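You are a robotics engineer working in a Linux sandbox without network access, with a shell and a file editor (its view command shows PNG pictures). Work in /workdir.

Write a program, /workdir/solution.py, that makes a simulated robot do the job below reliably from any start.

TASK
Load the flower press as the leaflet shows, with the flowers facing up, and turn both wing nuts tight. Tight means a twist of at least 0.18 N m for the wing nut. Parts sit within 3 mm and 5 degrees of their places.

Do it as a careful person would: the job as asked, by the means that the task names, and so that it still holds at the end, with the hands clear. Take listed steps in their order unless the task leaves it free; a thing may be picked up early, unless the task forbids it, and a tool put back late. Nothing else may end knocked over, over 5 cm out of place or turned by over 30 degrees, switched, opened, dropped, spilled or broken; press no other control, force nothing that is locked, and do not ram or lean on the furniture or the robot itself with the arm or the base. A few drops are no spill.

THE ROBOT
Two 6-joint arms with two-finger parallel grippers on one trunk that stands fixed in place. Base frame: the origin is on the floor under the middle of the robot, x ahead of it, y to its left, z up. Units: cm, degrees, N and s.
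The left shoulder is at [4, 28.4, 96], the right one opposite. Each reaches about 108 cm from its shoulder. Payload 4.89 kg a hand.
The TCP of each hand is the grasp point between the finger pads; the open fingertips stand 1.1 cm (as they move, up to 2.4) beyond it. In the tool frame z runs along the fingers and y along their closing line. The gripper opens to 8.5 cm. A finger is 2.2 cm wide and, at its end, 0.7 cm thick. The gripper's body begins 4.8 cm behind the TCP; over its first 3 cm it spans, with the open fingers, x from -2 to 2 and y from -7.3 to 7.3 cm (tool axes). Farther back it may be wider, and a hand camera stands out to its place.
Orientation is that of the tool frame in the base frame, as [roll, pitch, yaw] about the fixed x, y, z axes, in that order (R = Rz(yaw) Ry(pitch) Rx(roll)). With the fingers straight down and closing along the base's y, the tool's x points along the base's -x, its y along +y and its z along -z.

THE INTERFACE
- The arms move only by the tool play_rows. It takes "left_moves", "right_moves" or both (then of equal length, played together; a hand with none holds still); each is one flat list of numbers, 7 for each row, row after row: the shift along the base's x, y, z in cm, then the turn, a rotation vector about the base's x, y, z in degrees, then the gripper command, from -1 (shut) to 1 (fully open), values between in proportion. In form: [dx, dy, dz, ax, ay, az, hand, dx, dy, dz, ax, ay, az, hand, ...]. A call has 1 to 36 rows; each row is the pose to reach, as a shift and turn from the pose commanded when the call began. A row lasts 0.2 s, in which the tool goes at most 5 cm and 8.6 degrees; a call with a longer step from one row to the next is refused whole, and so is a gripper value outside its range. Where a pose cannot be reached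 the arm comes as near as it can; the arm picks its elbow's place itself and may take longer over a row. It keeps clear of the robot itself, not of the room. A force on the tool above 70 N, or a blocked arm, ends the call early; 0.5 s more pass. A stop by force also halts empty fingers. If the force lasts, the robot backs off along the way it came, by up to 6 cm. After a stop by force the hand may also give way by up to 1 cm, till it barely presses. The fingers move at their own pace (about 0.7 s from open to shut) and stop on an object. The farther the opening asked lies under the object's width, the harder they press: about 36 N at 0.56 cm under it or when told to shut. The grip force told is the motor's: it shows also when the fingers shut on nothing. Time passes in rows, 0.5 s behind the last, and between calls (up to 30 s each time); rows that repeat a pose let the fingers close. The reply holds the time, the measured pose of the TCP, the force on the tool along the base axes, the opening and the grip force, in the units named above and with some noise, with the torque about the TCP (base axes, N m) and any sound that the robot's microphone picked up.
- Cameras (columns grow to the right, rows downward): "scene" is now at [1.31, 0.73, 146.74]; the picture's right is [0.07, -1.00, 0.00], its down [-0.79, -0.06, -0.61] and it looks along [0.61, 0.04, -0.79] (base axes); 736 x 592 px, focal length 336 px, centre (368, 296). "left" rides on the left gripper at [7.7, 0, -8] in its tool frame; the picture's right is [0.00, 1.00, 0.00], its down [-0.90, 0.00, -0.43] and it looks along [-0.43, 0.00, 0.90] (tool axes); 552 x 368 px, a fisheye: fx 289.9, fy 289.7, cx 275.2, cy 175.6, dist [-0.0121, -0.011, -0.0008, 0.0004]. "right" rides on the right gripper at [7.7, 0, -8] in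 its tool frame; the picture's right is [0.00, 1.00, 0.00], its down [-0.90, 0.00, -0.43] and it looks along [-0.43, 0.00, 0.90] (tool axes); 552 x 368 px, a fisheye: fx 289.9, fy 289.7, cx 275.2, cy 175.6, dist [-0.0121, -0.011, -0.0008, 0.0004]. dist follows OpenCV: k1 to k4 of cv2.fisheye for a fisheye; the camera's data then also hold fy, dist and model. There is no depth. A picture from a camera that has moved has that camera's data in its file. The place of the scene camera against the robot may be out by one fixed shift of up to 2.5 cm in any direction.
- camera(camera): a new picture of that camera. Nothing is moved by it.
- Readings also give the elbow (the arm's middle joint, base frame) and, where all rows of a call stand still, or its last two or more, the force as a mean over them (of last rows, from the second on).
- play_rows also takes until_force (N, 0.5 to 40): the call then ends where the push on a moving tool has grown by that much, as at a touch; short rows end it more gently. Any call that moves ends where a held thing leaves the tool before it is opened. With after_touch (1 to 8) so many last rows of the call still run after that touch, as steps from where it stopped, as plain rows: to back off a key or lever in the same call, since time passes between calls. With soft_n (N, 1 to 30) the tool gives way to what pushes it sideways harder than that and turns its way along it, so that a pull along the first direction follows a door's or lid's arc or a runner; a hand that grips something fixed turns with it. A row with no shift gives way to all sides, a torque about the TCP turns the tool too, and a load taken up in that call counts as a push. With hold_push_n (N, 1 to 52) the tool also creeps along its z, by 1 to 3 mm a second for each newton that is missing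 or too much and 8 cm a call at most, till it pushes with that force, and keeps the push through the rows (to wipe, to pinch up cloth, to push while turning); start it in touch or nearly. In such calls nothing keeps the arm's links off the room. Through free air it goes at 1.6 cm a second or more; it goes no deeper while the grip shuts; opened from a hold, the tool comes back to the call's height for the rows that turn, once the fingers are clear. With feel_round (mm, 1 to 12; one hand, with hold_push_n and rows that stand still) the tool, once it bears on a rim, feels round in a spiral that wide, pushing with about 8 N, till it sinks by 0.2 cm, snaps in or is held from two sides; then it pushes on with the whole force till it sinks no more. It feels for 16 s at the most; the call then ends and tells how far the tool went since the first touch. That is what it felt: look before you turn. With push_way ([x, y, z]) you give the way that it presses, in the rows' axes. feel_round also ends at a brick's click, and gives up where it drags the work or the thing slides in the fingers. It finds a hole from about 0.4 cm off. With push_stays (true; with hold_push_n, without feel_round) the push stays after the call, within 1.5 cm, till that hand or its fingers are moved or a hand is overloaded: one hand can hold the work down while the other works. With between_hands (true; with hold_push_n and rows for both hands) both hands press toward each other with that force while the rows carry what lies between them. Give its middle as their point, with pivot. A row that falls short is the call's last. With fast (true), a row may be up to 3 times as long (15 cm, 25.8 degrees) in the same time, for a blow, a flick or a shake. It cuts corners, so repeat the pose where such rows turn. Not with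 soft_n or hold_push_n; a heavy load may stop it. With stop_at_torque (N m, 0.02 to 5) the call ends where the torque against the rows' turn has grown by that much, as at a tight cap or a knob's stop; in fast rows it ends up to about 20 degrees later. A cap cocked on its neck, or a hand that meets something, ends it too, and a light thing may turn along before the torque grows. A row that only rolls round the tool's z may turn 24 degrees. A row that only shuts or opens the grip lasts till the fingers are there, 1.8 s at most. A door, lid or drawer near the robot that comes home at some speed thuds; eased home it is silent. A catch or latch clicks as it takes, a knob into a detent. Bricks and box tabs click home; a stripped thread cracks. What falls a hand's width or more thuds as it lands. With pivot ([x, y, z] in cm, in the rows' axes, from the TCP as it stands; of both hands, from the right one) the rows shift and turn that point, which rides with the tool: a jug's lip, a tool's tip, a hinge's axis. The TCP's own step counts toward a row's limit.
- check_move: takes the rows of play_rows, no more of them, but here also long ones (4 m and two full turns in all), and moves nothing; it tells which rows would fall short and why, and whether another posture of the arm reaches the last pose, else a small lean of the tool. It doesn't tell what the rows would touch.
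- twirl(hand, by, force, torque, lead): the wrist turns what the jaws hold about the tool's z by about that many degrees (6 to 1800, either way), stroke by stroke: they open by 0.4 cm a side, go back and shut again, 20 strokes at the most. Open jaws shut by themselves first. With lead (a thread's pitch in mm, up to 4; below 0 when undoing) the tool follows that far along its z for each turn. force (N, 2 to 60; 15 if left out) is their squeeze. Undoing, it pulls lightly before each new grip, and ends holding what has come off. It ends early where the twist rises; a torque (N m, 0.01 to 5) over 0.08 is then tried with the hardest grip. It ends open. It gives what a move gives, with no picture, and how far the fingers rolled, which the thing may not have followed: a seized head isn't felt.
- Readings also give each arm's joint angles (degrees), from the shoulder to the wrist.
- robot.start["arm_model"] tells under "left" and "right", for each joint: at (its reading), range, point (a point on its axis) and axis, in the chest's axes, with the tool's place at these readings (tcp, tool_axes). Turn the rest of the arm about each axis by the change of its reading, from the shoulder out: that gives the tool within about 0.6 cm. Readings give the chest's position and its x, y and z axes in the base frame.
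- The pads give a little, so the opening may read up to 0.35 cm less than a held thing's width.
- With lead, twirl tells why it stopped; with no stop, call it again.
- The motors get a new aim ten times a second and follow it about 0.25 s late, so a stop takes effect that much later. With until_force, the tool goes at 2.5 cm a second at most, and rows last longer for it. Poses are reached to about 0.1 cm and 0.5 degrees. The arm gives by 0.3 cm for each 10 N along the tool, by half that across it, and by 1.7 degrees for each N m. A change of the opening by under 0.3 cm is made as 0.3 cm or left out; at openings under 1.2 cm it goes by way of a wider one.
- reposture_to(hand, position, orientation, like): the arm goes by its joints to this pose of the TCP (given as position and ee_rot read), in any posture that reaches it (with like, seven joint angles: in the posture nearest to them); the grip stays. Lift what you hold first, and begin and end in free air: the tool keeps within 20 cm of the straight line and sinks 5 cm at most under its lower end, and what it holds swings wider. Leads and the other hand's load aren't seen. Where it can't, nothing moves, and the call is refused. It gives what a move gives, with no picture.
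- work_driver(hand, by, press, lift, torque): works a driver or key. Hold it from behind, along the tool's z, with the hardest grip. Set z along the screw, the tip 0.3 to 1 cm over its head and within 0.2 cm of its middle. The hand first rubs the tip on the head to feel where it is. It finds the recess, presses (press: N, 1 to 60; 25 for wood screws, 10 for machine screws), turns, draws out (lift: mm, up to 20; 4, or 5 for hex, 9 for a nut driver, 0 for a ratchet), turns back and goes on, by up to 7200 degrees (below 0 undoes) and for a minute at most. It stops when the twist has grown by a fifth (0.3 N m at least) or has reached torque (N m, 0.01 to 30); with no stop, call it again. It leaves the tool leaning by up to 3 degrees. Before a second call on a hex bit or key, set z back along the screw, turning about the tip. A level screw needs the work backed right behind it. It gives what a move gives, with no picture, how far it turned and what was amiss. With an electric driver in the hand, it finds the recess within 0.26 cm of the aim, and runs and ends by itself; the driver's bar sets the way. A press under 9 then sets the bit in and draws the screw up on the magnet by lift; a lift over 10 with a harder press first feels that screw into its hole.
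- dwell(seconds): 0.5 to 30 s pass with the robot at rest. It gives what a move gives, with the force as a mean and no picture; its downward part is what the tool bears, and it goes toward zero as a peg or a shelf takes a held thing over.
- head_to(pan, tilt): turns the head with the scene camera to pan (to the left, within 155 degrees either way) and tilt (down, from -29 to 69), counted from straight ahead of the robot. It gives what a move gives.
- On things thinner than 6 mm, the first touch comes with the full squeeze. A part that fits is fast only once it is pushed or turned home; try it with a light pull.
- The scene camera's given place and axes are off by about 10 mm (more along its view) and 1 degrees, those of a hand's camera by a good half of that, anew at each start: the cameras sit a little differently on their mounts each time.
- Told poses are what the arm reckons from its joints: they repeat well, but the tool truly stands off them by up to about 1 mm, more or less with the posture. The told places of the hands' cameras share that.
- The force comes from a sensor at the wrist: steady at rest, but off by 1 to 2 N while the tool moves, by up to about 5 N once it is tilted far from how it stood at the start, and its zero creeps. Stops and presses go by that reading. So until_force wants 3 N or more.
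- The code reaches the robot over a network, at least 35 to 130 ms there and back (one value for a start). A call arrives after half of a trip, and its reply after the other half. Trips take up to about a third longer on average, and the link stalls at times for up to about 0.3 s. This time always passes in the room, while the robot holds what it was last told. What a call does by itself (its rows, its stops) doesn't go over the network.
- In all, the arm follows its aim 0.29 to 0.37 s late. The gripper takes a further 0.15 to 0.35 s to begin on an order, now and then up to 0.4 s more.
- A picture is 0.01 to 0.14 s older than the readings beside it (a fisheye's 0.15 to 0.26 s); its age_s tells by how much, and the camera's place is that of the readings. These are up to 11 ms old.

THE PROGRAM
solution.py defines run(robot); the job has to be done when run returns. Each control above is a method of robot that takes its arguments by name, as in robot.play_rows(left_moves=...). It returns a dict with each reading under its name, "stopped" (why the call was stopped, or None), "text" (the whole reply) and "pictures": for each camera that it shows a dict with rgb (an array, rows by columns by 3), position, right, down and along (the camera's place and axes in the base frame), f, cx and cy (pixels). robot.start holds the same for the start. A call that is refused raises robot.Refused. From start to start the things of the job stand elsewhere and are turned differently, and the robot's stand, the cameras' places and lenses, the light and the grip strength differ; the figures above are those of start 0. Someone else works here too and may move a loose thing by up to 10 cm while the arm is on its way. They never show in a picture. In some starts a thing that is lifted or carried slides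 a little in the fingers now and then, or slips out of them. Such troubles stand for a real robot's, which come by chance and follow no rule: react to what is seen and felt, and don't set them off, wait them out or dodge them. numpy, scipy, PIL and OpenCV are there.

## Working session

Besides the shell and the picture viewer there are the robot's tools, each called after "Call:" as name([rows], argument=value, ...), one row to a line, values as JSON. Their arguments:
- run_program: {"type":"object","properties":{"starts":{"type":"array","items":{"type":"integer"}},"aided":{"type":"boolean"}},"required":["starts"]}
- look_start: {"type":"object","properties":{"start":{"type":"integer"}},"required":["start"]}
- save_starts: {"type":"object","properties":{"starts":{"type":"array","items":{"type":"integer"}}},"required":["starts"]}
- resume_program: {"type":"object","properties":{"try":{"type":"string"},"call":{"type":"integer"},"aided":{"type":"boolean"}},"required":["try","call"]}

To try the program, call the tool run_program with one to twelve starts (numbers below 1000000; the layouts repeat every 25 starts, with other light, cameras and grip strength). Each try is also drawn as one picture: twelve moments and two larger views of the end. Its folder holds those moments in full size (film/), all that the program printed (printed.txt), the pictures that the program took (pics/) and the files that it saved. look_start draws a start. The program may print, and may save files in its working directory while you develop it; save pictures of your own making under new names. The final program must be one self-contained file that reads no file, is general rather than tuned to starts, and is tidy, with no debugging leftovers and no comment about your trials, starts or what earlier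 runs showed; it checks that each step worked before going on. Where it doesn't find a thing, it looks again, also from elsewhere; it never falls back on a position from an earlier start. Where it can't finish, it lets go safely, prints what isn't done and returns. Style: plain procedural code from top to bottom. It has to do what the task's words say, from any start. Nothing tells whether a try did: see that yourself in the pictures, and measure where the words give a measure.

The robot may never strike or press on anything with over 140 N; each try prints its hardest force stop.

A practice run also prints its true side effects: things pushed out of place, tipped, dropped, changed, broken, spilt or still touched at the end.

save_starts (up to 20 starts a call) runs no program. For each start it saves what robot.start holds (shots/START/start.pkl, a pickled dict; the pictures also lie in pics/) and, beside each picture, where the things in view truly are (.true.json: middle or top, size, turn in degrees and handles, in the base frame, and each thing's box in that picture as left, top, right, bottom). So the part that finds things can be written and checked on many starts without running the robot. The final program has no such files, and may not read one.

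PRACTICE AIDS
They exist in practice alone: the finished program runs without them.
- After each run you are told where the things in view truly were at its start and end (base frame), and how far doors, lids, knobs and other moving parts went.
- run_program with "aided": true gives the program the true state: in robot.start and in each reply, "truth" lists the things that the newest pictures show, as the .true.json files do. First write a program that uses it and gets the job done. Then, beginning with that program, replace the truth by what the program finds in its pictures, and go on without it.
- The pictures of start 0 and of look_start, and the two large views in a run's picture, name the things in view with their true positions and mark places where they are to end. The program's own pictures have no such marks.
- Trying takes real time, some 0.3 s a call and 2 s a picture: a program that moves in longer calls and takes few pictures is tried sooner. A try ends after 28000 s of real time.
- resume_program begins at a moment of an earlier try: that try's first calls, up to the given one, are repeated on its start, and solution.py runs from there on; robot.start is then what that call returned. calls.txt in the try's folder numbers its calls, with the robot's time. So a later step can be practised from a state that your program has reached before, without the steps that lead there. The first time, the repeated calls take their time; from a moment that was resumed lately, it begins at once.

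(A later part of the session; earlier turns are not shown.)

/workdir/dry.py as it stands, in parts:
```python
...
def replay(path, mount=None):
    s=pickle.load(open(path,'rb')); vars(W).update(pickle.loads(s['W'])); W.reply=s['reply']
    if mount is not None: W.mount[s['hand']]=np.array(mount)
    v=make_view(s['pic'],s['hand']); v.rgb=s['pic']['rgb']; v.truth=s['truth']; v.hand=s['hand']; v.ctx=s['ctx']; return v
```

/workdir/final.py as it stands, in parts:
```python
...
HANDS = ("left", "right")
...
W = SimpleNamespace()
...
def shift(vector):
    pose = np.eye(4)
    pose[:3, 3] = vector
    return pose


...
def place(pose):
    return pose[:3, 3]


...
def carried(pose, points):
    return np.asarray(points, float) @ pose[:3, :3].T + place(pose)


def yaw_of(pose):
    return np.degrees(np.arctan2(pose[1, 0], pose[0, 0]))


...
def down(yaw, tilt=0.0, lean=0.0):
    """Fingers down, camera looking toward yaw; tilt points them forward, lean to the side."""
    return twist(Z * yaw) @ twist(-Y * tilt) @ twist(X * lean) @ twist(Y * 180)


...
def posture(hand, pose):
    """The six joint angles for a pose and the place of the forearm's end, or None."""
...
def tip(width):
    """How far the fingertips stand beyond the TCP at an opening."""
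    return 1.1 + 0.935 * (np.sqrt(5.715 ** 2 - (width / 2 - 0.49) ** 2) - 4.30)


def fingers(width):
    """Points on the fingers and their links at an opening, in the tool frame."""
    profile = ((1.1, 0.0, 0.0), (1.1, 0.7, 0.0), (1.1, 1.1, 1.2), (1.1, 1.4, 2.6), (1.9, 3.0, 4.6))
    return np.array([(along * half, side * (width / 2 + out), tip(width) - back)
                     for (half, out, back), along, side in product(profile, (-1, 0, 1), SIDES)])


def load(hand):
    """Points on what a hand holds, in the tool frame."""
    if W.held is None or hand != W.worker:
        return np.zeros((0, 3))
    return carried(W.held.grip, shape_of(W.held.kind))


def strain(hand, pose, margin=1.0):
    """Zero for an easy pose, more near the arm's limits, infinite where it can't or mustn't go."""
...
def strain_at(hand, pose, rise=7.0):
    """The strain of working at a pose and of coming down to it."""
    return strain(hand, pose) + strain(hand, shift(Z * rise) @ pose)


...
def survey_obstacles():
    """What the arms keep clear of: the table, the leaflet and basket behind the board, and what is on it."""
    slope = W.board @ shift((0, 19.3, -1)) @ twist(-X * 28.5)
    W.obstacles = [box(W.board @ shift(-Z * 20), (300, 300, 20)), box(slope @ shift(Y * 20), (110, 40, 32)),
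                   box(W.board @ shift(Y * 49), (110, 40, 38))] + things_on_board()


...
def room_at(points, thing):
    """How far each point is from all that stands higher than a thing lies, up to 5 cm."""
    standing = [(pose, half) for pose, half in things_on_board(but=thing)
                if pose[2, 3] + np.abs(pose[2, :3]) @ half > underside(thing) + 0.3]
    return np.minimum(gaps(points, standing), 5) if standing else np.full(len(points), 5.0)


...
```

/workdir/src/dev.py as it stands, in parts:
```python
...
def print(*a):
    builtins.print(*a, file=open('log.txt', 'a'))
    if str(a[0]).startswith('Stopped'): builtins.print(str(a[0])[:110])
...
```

View /workdir/m.png

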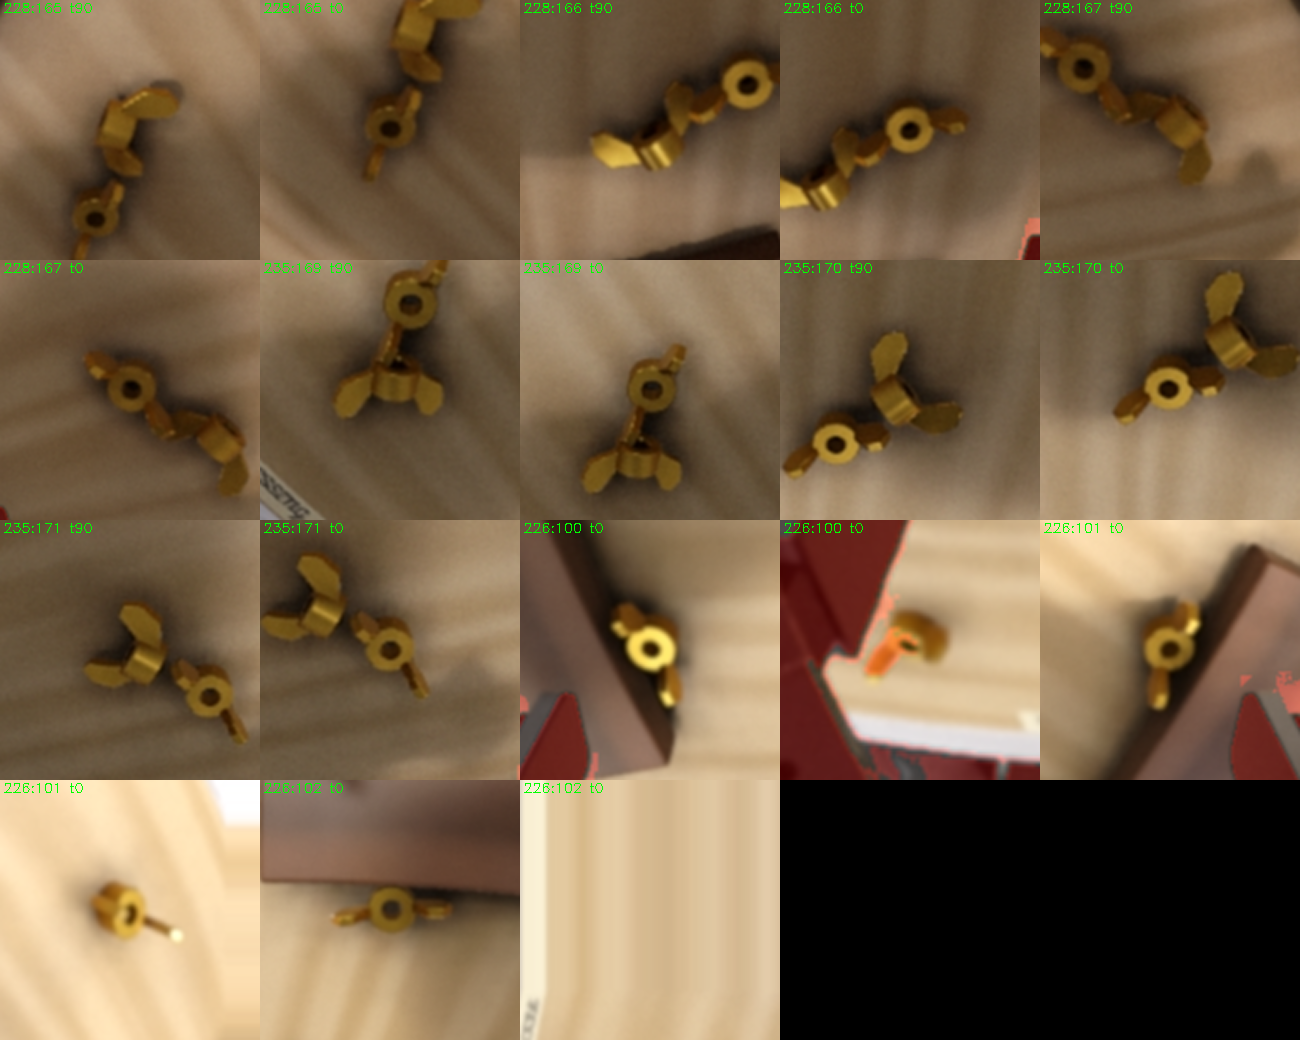

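```bash
cd /workdir && for s in 224 233; do echo == $s; grep -v "find_small\|recovered" runs/041_start$s/log.txt | tail -n 30 | cut -c1-170; done
```

```text
== 224
Trying again: the right camera can't get round it
[241 p58] NOTE right hand out of reach, approached as far as the arm can: row 1 (row 1: joint 3 at its end (1 is at the shoulder); short by 1.1 cm and 0.0 degrees)
Trying again: the right camera can't get round it
[244 p58] NOTE right hand out of reach, approached as far as the arm can: row 1 (row 1: joint 3 at its end (1 is at the shoulder); short by 1.1 cm and 0.0 degrees)
Trying again: the right camera can't get round it
[247 p58] NOTE right hand out of reach, approached as far as the arm can: row 1 (row 1: joint 3 at its end (1 is at the shoulder); short by 1.1 cm and 0.0 degrees)
Trying again: the right camera can't get round it
[250 p58] NOTE right hand out of reach, approached as far as the arm can: row 1 (row 1: joint 3 at its end (1 is at the shoulder); short by 1.1 cm and 0.0 degrees)
Trying again: the right camera can't get round it
[253 p58] NOTE right hand out of reach, approached as far as the arm can: row 1 (row 1: joint 3 at its end (1 is at the shoulder); short by 1.1 cm and 0.0 degrees)
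Trying again: the right camera can't get round it
[256 p58] NOTE right hand out of reach, approached as far as the arm can: row 1 (row 1: joint 3 at its end (1 is at the shoulder); short by 1.1 cm and 0.0 degrees)
Trying again: the right camera can't get round it
[259 p58] NOTE right hand out of reach, approached as far as the arm can: row 1 (row 1: joint 3 at its end (1 is at the shoulder); short by 1.1 cm and 0.0 degrees)
Trying again: the right camera can't get round it
[262 p58] NOTE right hand out of reach, approached as far as the arm can: row 1 (row 1: joint 3 at its end (1 is at the shoulder); short by 1.1 cm and 0.0 degrees)
Trying again: the right camera can't get round it
[265 p58] NOTE right hand out of reach, approached as far as the arm can: row 1 (row 1: joint 3 at its end (1 is at the shoulder); short by 1.1 cm and 0.0 degrees)
Trying again: the right camera can't get round it
[268 p58] NOTE right hand out of reach, approached as far as the arm can: row 1 (row 1: joint 3 at its end (1 is at the shoulder); short by 1.1 cm and 0.0 degrees)
Trying again: the right camera can't get round it
[271 p58] NOTE right hand out of reach, approached as far as the arm can: row 1 (row 1: joint 3 at its end (1 is at the shoulder); short by 1.1 cm and 0.0 degrees)
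Trying again: the right camera can't get round it
[274 p58] NOTE right hand out of reach, approached as far as the arm can: row 1 (row 1: joint 3 at its end (1 is at the shoulder); short by 1.1 cm and 0.0 degrees)
Trying again: the right camera can't get round it
[277 p58] NOTE right hand out of reach, approached as far as the arm can: row 1 (row 1: joint 3 at its end (1 is at the shoulder); short by 1.1 cm and 0.0 degrees)
Trying again: the right camera can't get round it
[280 p58] NOTE right hand out of reach, approached as far as the arm can: row 1 (row 1: joint 3 at its end (1 is at the shoulder); short by 1.1 cm and 0.0 degrees)
[280 p58] END 14
[280 p58] real time 1160 cpu 105
== 233
[464 p94] sight_washer right True [62.28, 9.93, 75.07] y0.00 t0.0 T[62.3, 9.9, 75.1] y137.0 t0
[469 p94] drag_clear washer to [58.28, 9.93, 75.07] y0.00 t0.0
[469 p94] fit_washer 1 -> False at 1096.7
[473 p96] sight_washer left True [58.75, 9.88, 75.03] y0.00 t0.0 T[58.8, 9.9, 75.1] y138.0 t0
Trying again: the fingers did not catch the washer's rim
[488 p98] sight_washer left True [58.7, 10.31, 75.12] y0.00 t0.0 T[58.7, 10.3, 75.1] y134.0 t0
[495 p98] take left washer w2.05 f22.4 tilt 45 q[35.0, 40.0, 0.0, 101.0, 140.0, 135.0, -87.0]
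[496 p98] DROP washer [62.29, 9.58, 84.19] y-173.41 t5.4
Trying again: dropped on purpose
[501 p98] CYCLE 3
[510 p101] sight_washer right True [62.28, 9.62, 75.16] y0.00 t0.0 T[62.3, 9.6, 75.1] y77.0 t0
Trying again: the washer is out of reach
[519 p104] sight_washer right True [65.06, 12.45, 75.13] y0.00 t0.0 T[65.1, 12.5, 75.1] y0.0 t0
Trying again: the washer is out of reach
[528 p107] sight_washer right False [50.73, 13.54, 75.89] y0.00 t0.0 T[62.3, 9.6, 75.1] y77.0 t0
[528 p107] fit_washer 1 -> False at 1227.2
[534 p110] sight_washer right False [94.18, -17.94, 75.92] y0.00 t0.0 T[65.1, 12.5, 75.1] y0.0 t0
[534 p110] fit_washer 1 -> False at 1240.5
[542 p113] sight_washer right False [87.34, -11.51, 76.07] y0.00 t0.0 T[65.1, 12.5, 75.1] y0.0 t0
[542 p113] fit_washer 1 -> False at 1259.1
[548 p116] sight_washer right False [94.06, -17.91, 75.93] y0.00 t0.0 T[65.1, 12.5, 75.1] y0.0 t0
[548 p116] fit_washer 1 -> False at 1270.6
[556 p119] sight_washer right False [87.36, -11.49, 76.08] y0.00 t0.0 T[65.1, 12.5, 75.1] y0.0 t0
[556 p119] fit_washer 1 -> False at 1289.3
[562 p122] sight_washer right True [62.26, 9.64, 75.11] y0.00 t0.0 T[62.3, 9.6, 75.1] y77.0 t0
Trying again: the washer is out of reach
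[571 p125] sight_washer right True [65.05, 12.47, 75.15] y0.00 t0.0 T[65.1, 12.5, 75.1] y0.0 t0
Trying again: the washer is out of reach
[574 p125] END 9
[574 p125] real time 2106 cpu 101
```

```bash
cd /workdir && for s in 227 229; do echo == $s; grep -v "find_small\|recovered\|spot_card pink False" runs/041_start$s/log.txt | tail -n 30 | cut -c1-150; done; echo == 225;  grep -v "find_small\|recovered\|spot_card pink False" runs/041_start225/log.txt | tail -n 16 | cut -c1-150
```

```text
== 227
[282 p53] sight_card left pink True [69.63, -4.21, 76.24] y-70.34 t27.9 T[69.4, -4.3, 76.5] y-70.0 t28
Trying again: the fingers met something on the way to the pink
[293 p53] drag_clear pink to [66.16, -6.21, 76.24] y-70.34 t27.9
[293 p53] load_layer pink -> False at 792.0
[295 p54] spot_card pink True [69.63, -4.21, 76.35] y-70.22 t27.2 T[69.4, -4.4, 76.5] y-70.0 t28
[297 p55] sight_card left pink True [69.61, -4.22, 76.26] y-70.22 t27.7 T[69.4, -4.4, 76.5] y-70.0 t28
Trying again: the fingers met something on the way to the pink
[306 p56] sight_card left pink True [69.6, -4.22, 76.22] y-70.20 t27.9 T[69.4, -4.4, 76.5] y-70.0 t28
Trying again: the fingers did not get hold of the pink
[321 p56] drag_clear pink to [66.13, -6.22, 76.22] y-70.20 t27.9
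[321 p56] load_layer pink -> False at 852.8
[323 p57] spot_card pink True [69.73, -4.19, 76.28] y-69.50 t28.2 T[69.5, -4.3, 76.5] y-69.0 t29
[325 p58] sight_card left pink True [69.65, -4.18, 76.24] y-69.70 t29.4 T[69.5, -4.3, 76.5] y-69.0 t29
Trying again: the fingers met something on the way to the pink
[334 p59] sight_card left pink True [69.64, -4.19, 76.26] y-69.74 t29.5 T[69.5, -4.3, 76.5] y-69.0 t29
Trying again: the fingers met something on the way to the pink
[346 p59] drag_clear pink to [66.17, -6.19, 76.26] y-69.74 t29.5
[346 p59] load_layer pink -> False at 916.2
[349 p60] spot_card pink True [69.64, -4.38, 76.13] y-69.35 t30.4 T[69.5, -4.3, 76.5] y-69.0 t29
[352 p61] sight_card right pink True [69.65, -4.37, 76.21] y-69.50 t29.3 T[69.5, -4.3, 76.5] y-69.0 t29
Trying again: the fingers met something on the way to the pink
[362 p62] sight_card right pink True [69.62, -4.36, 76.16] y-69.45 t29.4 T[69.5, -4.3, 76.5] y-69.0 t29
Trying again: the fingers met something on the way to the pink
[374 p62] drag_clear pink to [66.16, -6.36, 76.16] y-69.45 t29.4
[374 p62] load_layer pink -> False at 992.8
[376 p63] spot_card pink True [69.66, -4.2, 76.18] y-69.66 t29.7 T[69.5, -4.3, 76.5] y-69.0 t29
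[379 p64] sight_card left pink True [69.65, -4.22, 76.24] y-69.69 t28.7 T[69.5, -4.3, 76.5] y-69.0 t29
Trying again: the fingers met something on the way to the pink
[388 p64] END 14
[388 p64] real time 1574 cpu 152
== 229
Trying again: the fingers did not get hold of the pink
[231 p41] sight_card left pink True [59.82, 23.35, 75.89] y44.16 t20.9 T[59.8, 23.4, 76.2] y44.0 t21
Trying again: the fingers met something on the way to the pink
[242 p41] drag_clear pink to [63.28, 21.35, 75.89] y44.16 t20.9
[242 p41] load_layer pink -> False at 623.9
[245 p42] spot_card pink True [61.42, 22.58, 75.9] y43.92 t23.2 T[61.4, 22.5, 76.2] y44.0 t21
[247 p43] sight_card left pink True [61.46, 22.52, 75.94] y43.90 t21.8 T[61.4, 22.5, 76.2] y44.0 t21
Trying again: the fingers met something on the way to the pink
[256 p44] sight_card left pink True [61.41, 22.42, 75.88] y44.00 t20.6 T[61.4, 22.5, 76.1] y44.0 t20
Trying again: the fingers met something on the way to the pink
Trying again: the pink is out of reach
[269 p45] spot_card pink True [61.43, 22.48, 75.89] y43.85 t21.9 T[61.4, 22.5, 76.1] y44.0 t20
[273 p45] drag_clear pink to [59.43, 25.95, 75.89] y43.85 t21.9
[273 p45] load_layer pink -> False at 699.2
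[275 p46] spot_card pink True [61.43, 22.46, 75.93] y43.92 t21.8 T[61.4, 22.5, 76.1] y44.0 t20
[278 p47] sight_card left pink True [61.44, 22.48, 75.92] y43.82 t21.0 T[61.4, 22.5, 76.1] y44.0 t20
Trying again: the fingers met something on the way to the pink
[287 p48] sight_card left pink True [61.44, 22.43, 75.89] y43.96 t20.5 T[61.4, 22.5, 76.1] y44.0 t20
Trying again: the fingers did not get hold of the pink
Trying again: the pink is out of reach
[300 p49] spot_card pink True [61.51, 22.37, 75.95] y43.72 t22.5 T[61.5, 22.4, 76.2] y44.0 t20
Trying again: the pink is out of reach
[306 p50] spot_card pink True [61.54, 22.4, 75.85] y43.72 t22.9 T[61.5, 22.4, 76.2] y44.0 t20
Trying again: the pink is out of reach
[311 p51] spot_card pink True [61.57, 22.38, 75.88] y43.67 t21.7 T[61.5, 22.4, 76.2] y44.0 t20
Trying again: the pink is out of reach
[316 p52] spot_card pink True [61.48, 22.32, 76.0] y44.07 t19.3 T[61.5, 22.4, 76.2] y44.0 t20
Trying again: the pink is out of reach
[319 p52] END 14
[319 p52] real time 1399 cpu 143
== 225
[254 p43] take left pink w5.39 f29.4 tilt 0 q[13.0, 14.0, 0.0, 132.0, 146.0, 90.0, 148.0]
[255 p43] DROP pink [65.46, 1.09, 84.4] y113.43 t8.0
Trying again: dropped on purpose
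[260 p43] CYCLE 2
Trying again: the pink layer is not in sight
Trying again: the pink layer is not in sight
Trying again: the pink layer is not in sight
Trying again: the pink layer is not in sight
Trying again: the pink layer is not in sight
Trying again: the pink layer is not in sight
Trying again: the pink layer is not in sight
Trying again: the pink layer is not in sight
Trying again: the pink layer is not in sight
Trying again: the pink layer is not in sight
[501 p133] END 10
[501 p133] real time 2126 cpu 358
```

```bash
cd /workdir && grep -n "joint 3" runs/041_start224/log.txt | head -3; grep -v "find_small\|recovered" runs/041_start224/log.txt | grep -B10 -m1 "joint 3" | cut -c1-200; n=$(grep -m1 "joint 3" runs/041_start224/log.txt | sed 's/\[\([0-9]*\) .*/\1/'); sed -n "$((n-6)),$((n+4))p" runs/041_start224/trace.txt | cut -c1-230; grep -B6 -A3 "70 N\|force" runs/041_start233/log.txt | grep -v find_small | cut -c1-220 | head -30
```

```text
83:[241 p58] NOTE right hand out of reach, approached as far as the arm can: row 1 (row 1: joint 3 at its end (1 is at the shoulder); short by 1.1 cm and 0.0 degrees)
87:[244 p58] NOTE right hand out of reach, approached as far as the arm can: row 1 (row 1: joint 3 at its end (1 is at the shoulder); short by 1.1 cm and 0.0 degrees)
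91:[247 p58] NOTE right hand out of reach, approached as far as the arm can: row 1 (row 1: joint 3 at its end (1 is at the shoulder); short by 1.1 cm and 0.0 degrees)
[211 p52] fit_washer 1 -> False at 536.9
[217 p55] sight_washer right False [94.5, -10.94, 75.66] y0.00 t0.0 T[81.7, -22.3, 75.9] y-45.0 t0
[217 p55] fit_washer 1 -> False at 547.0
[223 p58] sight_washer right True [81.64, -22.31, 75.77] y0.00 t0.0 T[81.7, -22.3, 75.9] y-45.0 t0
[232 p58] take right washer w2.05 f23.9 tilt 35 q[13.0, 66.0, 0.0, 36.0, 80.0, 118.0, -49.0]
[233 p58] DROP washer [57.13, 12.88, 84.08] y67.62 t2.9
[234 p58] NOTE heard: thud
Trying again: dropped on purpose
[238 p58] CYCLE 6
Trying again: the right camera can't get round it
[241 p58] NOTE right hand out of reach, approached as far as the arm can: row 1 (row 1: joint 3 at its end (1 is at the shoulder); short by 1.1 cm and 0.0 degrees)
235 1.5s 583.9 fit_washer [('right_moves', 4)] [57.42, 13.38, 86.34] [176.5, -34.5, -110.5] [0.6, -0.1, -1.4] [-0.11, 0.11, -0.06] 1.25 0.2 
236 1.1s 585.2 recover [('right_moves', 3)] [57.42, 13.38, 86.34] [176.5, -34.5, -110.5] [0.9, -0.1, -1.2] [-0.1, 0.14, -0.09] 1.25 0.1 
237 1.9s 587.1 recover [('right_moves', 4)] [57.42, 13.38, 86.34] [176.5, -34.5, -110.5] [0.7, -0.2, -1.2] [-0.09, 0.11, -0.09] 3.04 0.0 
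238 1.2s 588.7 recover [('right_moves', 4)] [57.39, 13.35, 90.32] [176.6, -34.4, -110.5] [0.7, 0.4, -2.1] [-0.22, 0.17, -0.07] 3.04 0.0 
239 3.4s 593.0 recover [('right_moves', 3)] [57.39, 13.34, 90.32] [176.6, -34.4, -110.5] [0.7, 0.3, -2.2] [-0.21, 0.18, -0.07] 3.04 0.1 
240 1.3s 594.5 recover [('right_moves', 4)] [57.38, 13.34, 90.32] [176.6, -34.4, -110.5] [0.3, 0.6, -2.0] [-0.23, 0.12, -0.03] 3.04 0.1 
241 0.9s 595.5 recover [('right_moves', 4)] [57.3, 13.2, 91.28] [176.7, -34.2, -110.5] [0.4, 0.0, -1.6] [-0.13, 0.12, -0.06] 3.04 0.0 
242 2.8s 598.8 recover [('right_moves', 3)] [57.33, 13.18, 91.26] [176.7, -34.2, -110.5] [0.5, 0.0, -1.9] [-0.17, 0.12, -0.07] 3.04 0.0 
243 1.3s 600.3 recover [('right_moves', 4)] [57.33, 13.18, 91.26] [176.7, -34.2, -110.5] [0.6, -0.1, -1.9] [-0.16, 0.15, -0.09] 3.04 0.0 
244 0.9s 601.2 recover [('right_moves', 4)] [57.21, 13.09, 92.29] [176.8, -33.9, -110.5] [0.3, -0.2, -1.9] [-0.14, 0.11, -0.06] 3.04 0.0 
245 2.4s 604.4 recover [('right_moves', 3)] [57.21, 13.09, 92.28] [176.8, -34.0, -110.5] [0.2, -0.3, -1.8] [-0.11, 0.08, -0.06] 3.04 0.0 
[234 p49] STOP stopped in row 4 (left hand): the held thing left the tool; the commanded pose is now the measured one
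[235 p49] STOP stopped in row 3 (left hand): the held thing left the tool; the commanded pose is now the measured one
Trying again: stopped in row 3 (left hand): the held thing left the tool; the commanded pose is now the measured one
[238 p49] recover recovered
[242 p51] sight_washer left True [73.52, 13.25, 75.15] y0.00 t0.0 T[73.5, 13.3, 75.2] y-112.0 t180
[250 p51] STOP stopped in row 3 (left hand): the force on the tool passed its limit at 70 N (the readings are from after the stop); the commanded pose is now the measured one
Trying again: stopped in row 3 (left hand): the force on the tool passed its limit at 70 N (the readings are from after the stop); the commanded pose is now the measured one
[253 p51] recover recovered
[258 p53] sight_washer left True [73.64, 13.71, 75.14] y0.00 t0.0 T[73.7, 13.7, 75.2] y-104.0 t180
```

```bash
cd /workdir && python - <<'E'
import cv2,pickle,numpy as np
ims=[]
for s,n in ((227,64),(229,48),(230,109),(225,44),(225,45),(233,125)):
    d=pickle.load(open(f'runs/041_start{s}/p{n:03d}.pkl','rb')); im=d['pic']['rgb'][...,::-1].copy(); cv2.putText(im,f"{s}:{n}",(4,14),0,.5,(0,255,0)); ims.append(im)
cv2.imwrite('m.png',np.vstack([np.hstack(ims[i:i+3]) for i in (0,3)]))
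E
```

```text
(no output)
```

View /workdir/m.png

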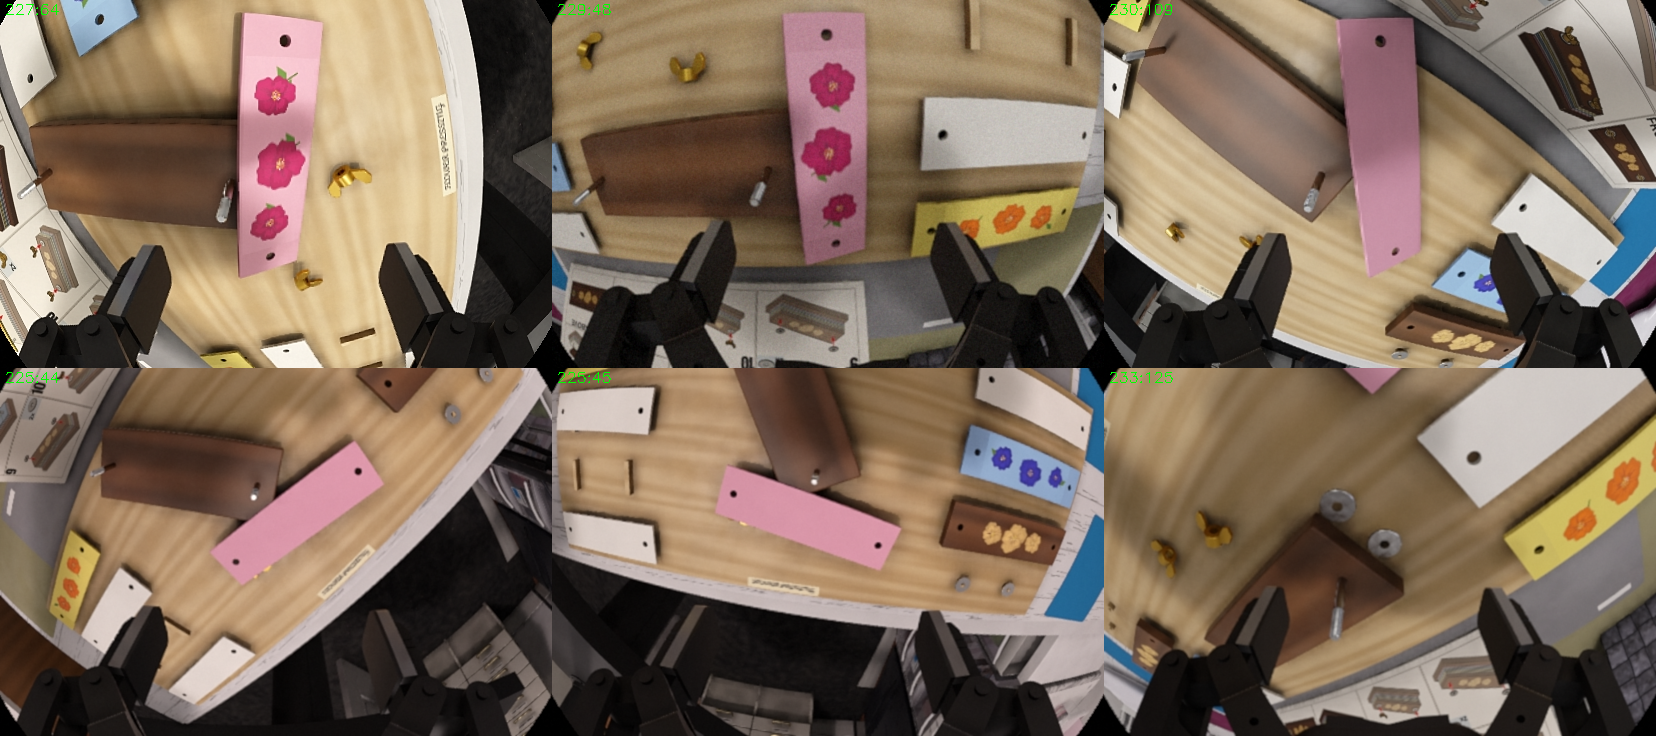

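```bash
cd /workdir && sed -n "246,252p" runs/041_start233/trace.txt | cut -c1-250; python - <<'E'
exec(open('dry.py').read())
v=replay('runs/041_start224/p058.pkl')
print(W.arm['right'].limits)
for z in (84,86.3,90.3,91.3,92.3,95,100):
    p=shift([57.4,13.35,z]); p[:3,:3]=Rotation.from_euler('xyz',[176.6,-34.4,-110.5],degrees=True).as_matrix()
    f=posture('right',p); print(z,None if f is None else f[0].round(1),strain('right',p),strain('right',p,-4))
v=replay('runs/041_start233/p051.pkl')
print([(t.kind,place(t.pose).round(1)) for t in W.loose], place(W.base), yaw_of(W.base))
E
```

```text
246 0.9s 592.2 fit_washer/take [('left_moves', 3)] [73.96, 13.03, 78.93] [-179.9, -33.4, 150.2] [-0.4, 0.3, 1.8] [-0.12, -0.15, -0.01] 3.04 0.0 
247 0.9s 593.5 fit_washer/take [('left_moves', 3)] [73.83, 13.12, 78.91] [179.7, -33.0, 150.9] [-0.7, -0.1, 1.3] [-0.06, -0.15, -0.03] 3.04 0.2 
248 4.2s 596.5 fit_washer/take [('left_moves', 14), ('until_force', 4)] [73.86, 13.12, 77.69] [179.7, -33.0, 150.9] [-0.6, 0.2, 2.3] [-0.12, -0.19, -0.01] 3.04 0.0 stopped in row 12 (left hand): the force on the tool changed
249 4.8s 597.8 fit_washer/take [('left_moves', 3)] [73.86, 13.12, 77.69] [179.7, -33.0, 150.9] [-0.9, 0.5, 5.1] [-0.13, -0.19, 0.0] 3.04 0.1 
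250 7.0s 599.6 fit_washer/take [('left_moves', 4)] [73.8, 13.09, 77.91] [179.8, -33.1, 150.7] [-1.2, -0.5, 5.0] [-0.12, -0.19, -0.02] 2.24 0.0 stopped in row 3 (left hand): the force on the tool passed i
251 4.3s 600.9 recover [('left_moves', 3)] [73.85, 13.15, 77.9] [179.7, -33.1, 150.8] [-0.8, 1.6, 4.6] [-0.1, -0.23, -0.02] 1.86 0.6 
252 3.2s 602.8 recover [('left_moves', 4)] [73.84, 13.13, 77.85] [-179.9, -32.8, 150.5] [-0.6, 0.2, 1.6] [-0.1, -0.15, -0.03] 3.0 0.1 
[[-170.  170.]
 [ -95.  112.]
 [   2.  164.]
 [ -66.  273.]
 [-170.  170.]
 [-175.  175.]]
84 [ 40.9  71.   19.9  58.4 102.6 -23.8] 1.0138725300951215 1.0138725300951215
86.3 [ 40.9  71.1  16.2  54.8 102.6 -23.8] 1.3833479448485861 1.3833479448485861
90.3 None inf inf
91.3 None inf inf
92.3 None inf inf
95 None inf inf
100 None inf inf
[('pink', array([47. , 16.5, 76. ])), ('yellow', array([58.9, 28.4, 76. ])), ('plate', array([ 84.7, -21.1,  76. ])), ('plain', array([52.9, 22.5, 76. ])), ('plain', array([40.9, 10.6, 76. ])), ('plain', array([96.4, -9. , 76. ])), ('blue', array([ 90.5, -15.1,  76. ])), ('washer', array([ 94.6, -18.1,  75.7])), ('washer', array([ 87.6, -11.5,  75.9])), ('nut', array([66.6, -5. , 74.7])), ('nut', array([63.9,  1.2, 74.7])), ('washer', array([ 78.8, -25.7,  75.2])), ('washer', array([50. , 13.8, 75.8])), ('washer', array([73.5, 13.2, 75.1]))] [72.10740559  4.28567402 74.99449835] -44.938634807462435
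```

```bash
cd /workdir && python - <<'E'
exec(open('dry.py').read())
v=replay('runs/041_start233/p125.pkl')
for c in ([62.26,9.64,75.11],[65.05,12.47,75.15]):
    t=SimpleNamespace(kind='washer',pose=shift(c)); W.loose=[x for x in W.loose if x.kind!='washer' or norm(place(x.pose)-c)>2]+[t]; survey_obstacles()
    print('local',carried(inv(W.base),c).round(2))
    top=carried(t.pose,Z*.3)
    for far in (.3,.7):
      for yaw in range(0,180,45):
        way=-W.base[:3,0]; pose=shift(top+far*way+Z*tip(0.))@down(yaw)
        pts=np.vstack([carried(pose @ shift(-Z * back), fingers(0.)) for back in (0, 1.5, 3)])
        print(far,yaw,[round(strain_at(h,pose,4),1) for h in HANDS],room_at(pts,t).min().round(2))
print(yaw_of(W.base),[(t['name'],t['centre'],t['yaw']) for t in v.truth if 'base' in t['name']],place(W.base))
E
```

```text
local [-10.75  -3.17   0.12]
0.3 0 [0.0, 0.0] 0.0
0.3 45 [np.float64(0.7), np.float64(0.7)] 0.05
0.3 90 [inf, inf] 0.0
0.3 135 [np.float64(0.8), np.float64(0.8)] 0.05
0.7 0 [0.0, 0.0] 0.0
0.7 45 [np.float64(0.8), np.float64(0.8)] 0.45
0.7 90 [inf, inf] 0.0
0.7 135 [np.float64(0.5), np.float64(0.5)] 0.45
local [-10.78   0.81   0.16]
0.3 0 [np.float64(1.4), np.float64(1.4)] 0.0
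0.3 45 [np.float64(1.7), np.float64(1.7)] 0.08
0.3 90 [np.float64(0.3), np.float64(0.3)] 0.0
0.3 135 [0.0, 0.0] 0.08
0.7 0 [np.float64(1.4), np.float64(1.4)] 0.0
0.7 45 [np.float64(1.9), np.float64(1.9)] 0.48
0.7 90 [np.float64(0.3), np.float64(0.3)] 0.02
0.7 135 [0.0, 0.0] 0.48
-44.938634807462435 [('press base', [72.3, 4.1, 78.2], -45.0)] [72.10740559  4.28567402 74.99449835]
```

```bash
cd /workdir && sed -n "430,433p;418,421p" runs/041_start226/trace.txt | cut -c1-250; echo; sed -n "371,374p" runs/041_start227/trace.txt | cut -c1-250;  echo; sed -n "382,386p" runs/041_start227/trace.txt | cut -c1-250; grep -h "drag_clear" -A3 runs/04[01]_start*/log.txt | grep -v find_small | wc -l
```

```text
418 4.8s 1123.8 start_nut/drag_clear [('left_moves', 14)] [69.01, 8.87, 80.48] [179.9, -0.1, -134.9] [0.2, -0.4, 0.0] [0.05, 0.02, -0.01] 0.0 31.3 
419 5.1s 1126.5 start_nut/drag_clear [('left_moves', 19), ('until_force', 4)] [69.04, 8.86, 79.07] [179.9, -0.1, -134.9] [-0.4, -0.4, -0.2] [0.05, -0.07, -0.02] 0.0 31.5 stopped in row 11 (left hand): the force on the tool changed
420 9.2s 1129.7 start_nut/drag_clear [('left_moves', 12), ('hold_push_n', 5)] [72.42, 6.99, 77.33] [179.8, -0.1, -134.8] [-3.6, 2.9, 5.3] [0.0, 0.02, 0.02] 0.0 28.3 
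421 3.5s 1131.2 start_nut/drag_clear [('left_moves', 4)] [72.47, 6.91, 81.16] [179.9, -0.1, -134.9] [-0.2, 0.3, -0.7] [-0.05, -0.02, -0.02] 0.0 31.2 
430 5.2s 1157.7 start_nut/drag_clear [('left_moves', 18)] [69.03, 8.99, 81.02] [179.9, 0.3, 44.9] [-0.4, -0.2, 0.8] [0.03, -0.04, 0.0] 0.0 30.8 
431 6.1s 1161.0 start_nut/drag_clear [('left_moves', 19), ('until_force', 4)] [69.07, 8.95, 79.04] [179.9, 0.3, 44.9] [0.3, -0.1, 1.0] [0.0, 0.04, 0.01] 0.0 28.9 stopped in row 13 (left hand): the force on the tool changed
432 9.9s 1164.2 start_nut/drag_clear [('left_moves', 12), ('hold_push_n', 5)] [72.39, 7.05, 77.35] [-179.9, 0.2, 45.0] [-4.3, 2.0, 5.2] [0.11, -0.01, 0.06] 0.0 28.6 
433 3.6s 1165.7 start_nut/drag_clear [('left_moves', 4)] [72.46, 7.01, 81.16] [179.9, 0.3, 44.9] [0.1, -0.5, -0.2] [0.06, 0.01, -0.02] 0.0 31.1 

371 2.9s 984.5 load_layer/drag_clear [('left_moves', 11)] [69.31, -4.56, 81.79] [-179.9, -0.3, -0.1] [-0.3, -1.1, 0.5] [0.14, -0.04, 0.0] 0.0 26.8 
372 5.8s 988.0 load_layer/drag_clear [('left_moves', 22), ('until_force', 4)] [69.28, -4.52, 79.53] [-179.9, -0.3, -0.1] [-1.1, 0.0, 1.5] [0.0, -0.09, 0.0] 0.0 27.5 stopped in row 15 (left hand): the force on the tool changed
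373 5.5s 991.2 load_layer/drag_clear [('left_moves', 12), ('hold_push_n', 5)] [65.81, -6.56, 77.58] [-179.9, -0.3, -0.1] [-0.4, -0.4, 0.6] [0.07, -0.04, 0.01] 0.0 27.8 
374 1.5s 992.8 load_layer/drag_clear [('left_moves', 4)] [65.79, -6.58, 81.57] [-179.9, -0.3, -0.1] [-0.4, 0.1, 0.1] [0.0, -0.05, 0.0] 0.0 27.5 

382 1.1s 1013.9 load_layer/take [('left_moves', 3)] [69.48, -5.97, 79.14] [-150.4, 14.6, -61.6] [-0.7, -0.5, 0.9] [-0.02, 0.0, 0.03] 7.2 0.0 
383 1.0s 1015.3 load_layer/take [('left_moves', 3)] [69.47, -5.98, 79.14] [-150.2, 15.1, -62.1] [-0.5, -0.9, 1.0] [0.01, 0.04, 0.06] 7.2 0.1 
384 0.9s 1016.7 load_layer/take [('left_moves', 3)] [69.47, -5.97, 79.15] [-150.4, 14.6, -62.1] [-0.9, -1.2, 1.4] [0.03, 0.0, 0.05] 7.2 0.2 
385 4.0s 1018.7 load_layer/take [('left_moves', 16), ('until_force', 4)] [69.49, -5.97, 78.56] [-150.5, 14.6, -62.2] [-0.9, -0.5, 1.6] [-0.05, 0.0, 0.0] 7.2 0.1 stopped in row 7 (left hand): the force on the tool changed 
386 7.8s 1020.0 recover [('left_moves', 3)] [69.49, -5.97, 78.56] [-150.4, 14.6, -62.1] [-1.0, -0.5, 1.5] [-0.05, 0.0, 0.0] 7.2 0.0 
160
```

```bash
cd /workdir && ls runs | sed 's/_start.*//' | uniq -c | tr '\n' ' '; echo; for f in runs/0[23]*/log.txt runs/040*/log.txt; do awk -v F=$f '/DROP/{d=NR} /left the tool|slipped/{ if (NR-d>6 && NR-l>4) {print F": "prev; print "      "$0; n=1}; l=NR} n&&/spot_card.*True|sight_washer.*True|nut_pose/{print "      -> "$0; n=0} /take /{prev=$0}' $f; done | cut -c1-170 | head -90
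```

```text
      1 002       1 004       1 005       1 006       1 007       1 008       1 009       1 010       1 011       1 012       2 013       1 014       1 015       1 016       1 017       1 018       1 019       1 020       1 021       1 022       1 023       1 024       1 025       1 026       2 027       1 028       1 029       1 030       1 031       6 032       1 033       3 035       3 036      12 037       6 038       6 039      12 040      12 041 
runs/038_start25/log.txt: [9 p0] take right washer w2.05 f26.7 tilt 0 q[7.0, 40.0, 0.0, 87.0, 126.0, 90.0, -60.0]
      [80 p8] STOP stopped in row 4 (right hand): the held thing left the tool; the commanded pose is now the measured one
runs/038_start33/log.txt: [7 p0] take right washer w2.04 f30.5 tilt 0 q[4.0, 43.0, 0.0, 82.0, 124.0, 90.0, -63.0]
      [231 p27] STOP stopped in row 4 (right hand): the held thing left the tool; the commanded pose is now the measured one
runs/038_start58/log.txt: [7 p0] take right washer w2.05 f44.4 tilt 0 q[4.0, 43.0, 0.0, 82.0, 125.0, 90.0, -63.0]
      [142 p15] STOP stopped in row 3 (right hand): the held thing left the tool; the commanded pose is now the measured one
runs/038_start8/log.txt: [8 p0] take right washer w2.05 f38.9 tilt 0 q[4.0, 43.0, 0.0, 82.0, 125.0, 90.0, -64.0]
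      [132 p15] STOP stopped in row 2 (right hand): the held thing left the tool; the commanded pose is now the measured one
runs/038_start8/log.txt: [8 p0] take right washer w2.05 f38.9 tilt 0 q[4.0, 43.0, 0.0, 82.0, 125.0, 90.0, -64.0]
      [236 p27] STOP stopped in row 4 (right hand): the held thing left the tool; the commanded pose is now the measured one
runs/039_start25/log.txt: [22 p1] take right washer w2.0 f21.1 tilt 45 q[28.0, 45.0, 0.0, 89.0, 128.0, 135.0, -81.0]
      [37 p4] STOP stopped in row 2 (right hand): the held thing left the tool; the commanded pose is now the measured one
runs/039_start25/log.txt: [22 p1] take right washer w2.0 f21.1 tilt 45 q[28.0, 45.0, 0.0, 89.0, 128.0, 135.0, -81.0]
      [38 p5] RES flat True off 0.1 push 8 wide 3 touch True 0.48 sank 1.17 moved [-0.0, 0.09] 2s F[-0.3, 0.2, -1.0] w0.73 stopped in row 2 (right hand): the held thing l
runs/039_start34/log.txt: [20 p1] take right washer w2.04 f21.7 tilt 45 q[-2.0, 20.0, 0.0, 132.0, 134.0, 131.0, -62.0]
      [27 p3] RES flat True off 0.3 push 8 wide 5 touch True 0.33 sank 1.87 moved [-0.01, 0.08] 7s F[0.7, -1.4, -1.5] w1.28 stopped in row 2 (right hand): the held thing 
runs/040_start213/log.txt: [93 p27] take left plain w5.41 f30.3 tilt 16 q[24.0, 46.0, 0.0, 77.0, 135.0, 101.0, -137.0]
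      [96 p28] STOP stopped in row 6 (left hand): the held thing left the tool; the commanded pose is now the measured one
      -> [101 p29] spot_card plain True [70.72, 1.16, 76.87] y27.41 t3.3 T[70.6, 1.1, 77.2] y28.0 t5
runs/040_start213/log.txt: [233 p52] take right plate w5.41 f30.5 tilt 0 q[6.0, 53.0, 0.0, 62.0, 115.0, 90.0, 51.0]
      [234 p52] STOP stopped in row 10 (right hand): the held thing left the tool; the commanded pose is now the measured one
      -> [239 p53] spot_card plate True [81.65, -2.23, 78.11] y4.37 t18.4 T[81.9, -2.2, 78.9] y4.0 t20
runs/040_start213/log.txt: [323 p68] take right washer w2.03 f30.9 tilt 35 q[-10.0, 55.0, 0.0, 58.0, 93.0, 61.0, 52.0]
      [355 p73] STOP stopped in row 3 (right hand): the held thing left the tool; the commanded pose is now the measured one
      -> [359 p75] sight_washer right True [80.55, -24.33, 75.02] y0.00 t0.0 T[80.5, -24.3, 75.1] y-64.0 t0
runs/040_start214/log.txt: [467 p84] take right nut w0.96 f21.8 tilt 19 q[4.0, 21.0, 0.0, 133.0, 174.0, 92.0, 60.0]
      [488 p87] STOP stopped in row 3 (right hand): the held thing left the tool; the commanded pose is now the measured one
      -> [503 p92] nut_pose [48.23, -32.88, 75.03] y156.49 t0.0 mid[48.23, -32.88, 75.97] roll 0 q0.91 T[48.2, -32.8, 75.9] y-23.0 t0
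runs/040_start215/log.txt: [257 p61] take right washer w2.03 f27.8 tilt 35 q[-2.0, 64.0, 0.0, 38.0, 69.0, 78.0, 18.0]
      [295 p69] STOP stopped in row 3 (right hand): the held thing left the tool; the commanded pose is now the measured one
      -> [303 p71] sight_washer right True [76.99, -1.18, 75.03] y0.00 t0.0 T[77.0, -1.2, 75.1] y-66.0 t0
runs/040_start217/log.txt: [150 p39] take right yellow w5.41 f33.5 tilt 0 q[19.0, 29.0, 0.0, 106.0, 136.0, 90.0, 109.0]
      [153 p40] STOP stopped in row 12 (right hand): the held thing left the tool; the commanded pose is now the measured one
      -> [158 p41] spot_card yellow True [50.31, -34.59, 78.35] y-115.98 t0.0 T[50.4, -34.5, 78.6] y-116.0 t0
runs/040_start218/log.txt: [87 p25] take right pink w5.4 f20.5 tilt 11 q[18.0, 13.0, 0.0, 132.0, 138.0, 98.0, -58.0]
      [88 p25] STOP stopped in row 5 (right hand): the held thing left the tool; the commanded pose is now the measured one
      -> [93 p26] spot_card pink True [41.16, -18.21, 75.68] y-104.45 t8.1 T[41.2, -18.2, 76.1] y-104.0 t5
runs/040_start218/log.txt: [289 p61] take right plate w5.4 f20.7 tilt 0 q[-54.0, 9.0, 0.0, 136.0, 146.0, 90.0, -144.0]
      [290 p61] STOP stopped in row 6 (right hand): the held thing left the tool; the commanded pose is now the measured one
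      -> [295 p62] spot_card plate True [43.02, -58.34, 75.76] y-110.81 t18.0 T[43.3, -58.3, 76.4] y-110.0 t17
runs/040_start221/log.txt: [291 p66] take right washer w2.04 f24.4 tilt 35 q[-10.0, 55.0, 0.0, 58.0, 93.0, 61.0, 52.0]
      [336 p73] STOP stopped in row 4 (right hand): the held thing left the tool; the commanded pose is now the measured one
      -> [344 p75] sight_washer right True [79.16, -23.37, 75.06] y0.00 t0.0 T[79.2, -23.3, 75.1] y-53.0 t0
runs/040_start222/log.txt: [233 p49] take left plain w5.4 f17.4 tilt 0 q[3.0, 28.0, 0.0, 110.0, 137.0, 90.0, -43.0]
      [246 p52] STOP stopped in row 3 (left hand): the held thing left the tool; the commanded pose is now the measured one
      -> [251 p53] spot_card plain True [81.6, 1.01, 78.81] y-55.43 t0.0 T[81.6, 1.0, 79.0] y-56.0 t0
runs/040_start222/log.txt: [314 p66] take right washer w2.03 f18.4 tilt 35 q[-12.0, 61.0, 0.0, 48.0, 87.0, 62.0, 51.0]
      [345 p71] STOP stopped in row 4 (right hand): the held thing left the tool; the commanded pose is now the measured one
      -> [352 p73] sight_washer right True [83.37, -31.14, 74.97] y0.00 t0.0 T[83.4, -31.1, 75.1] y-69.0 t0
runs/040_start222/log.txt: [359 p73] take right washer w2.03 f22.1 tilt 45 q[-15.0, 56.0, 0.0, 63.0, 98.0, 49.0, 61.0]
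      [362 p74] STOP stopped in row 8 (right hand): the held thing left the tool; the commanded pose is now the measured one
      -> [372 p77] sight_washer right True [83.35, -4.54, 80.41] y0.00 t0.0 T[83.3, -4.5, 80.5] y-26.0 t0
runs/040_start223/log.txt: [199 p51] take right washer w2.04 f32.4 tilt 35 q[-36.0, 22.0, 0.0, 115.0, 103.0, 98.0, -11.0]
      [230 p56] STOP stopped in row 4 (right hand): the held thing left the tool; the commanded pose is now the measured one
      -> [235 p58] sight_washer right True [58.07, -33.39, 80.35] y0.00 t0.0 T[58.1, -33.4, 80.5] y-160.0 t0
runs/040_start223/log.txt: [199 p51] take right washer w2.04 f32.4 tilt 35 q[-36.0, 22.0, 0.0, 115.0, 103.0, 98.0, -11.0]
      [264 p62] STOP stopped in row 4 (right hand): the held thing left the tool; the commanded pose is now the measured one
      -> [270 p64] sight_washer right True [57.8, -34.1, 80.4] y0.00 t0.0 T[57.8, -34.1, 80.5] y-159.0 t0
```

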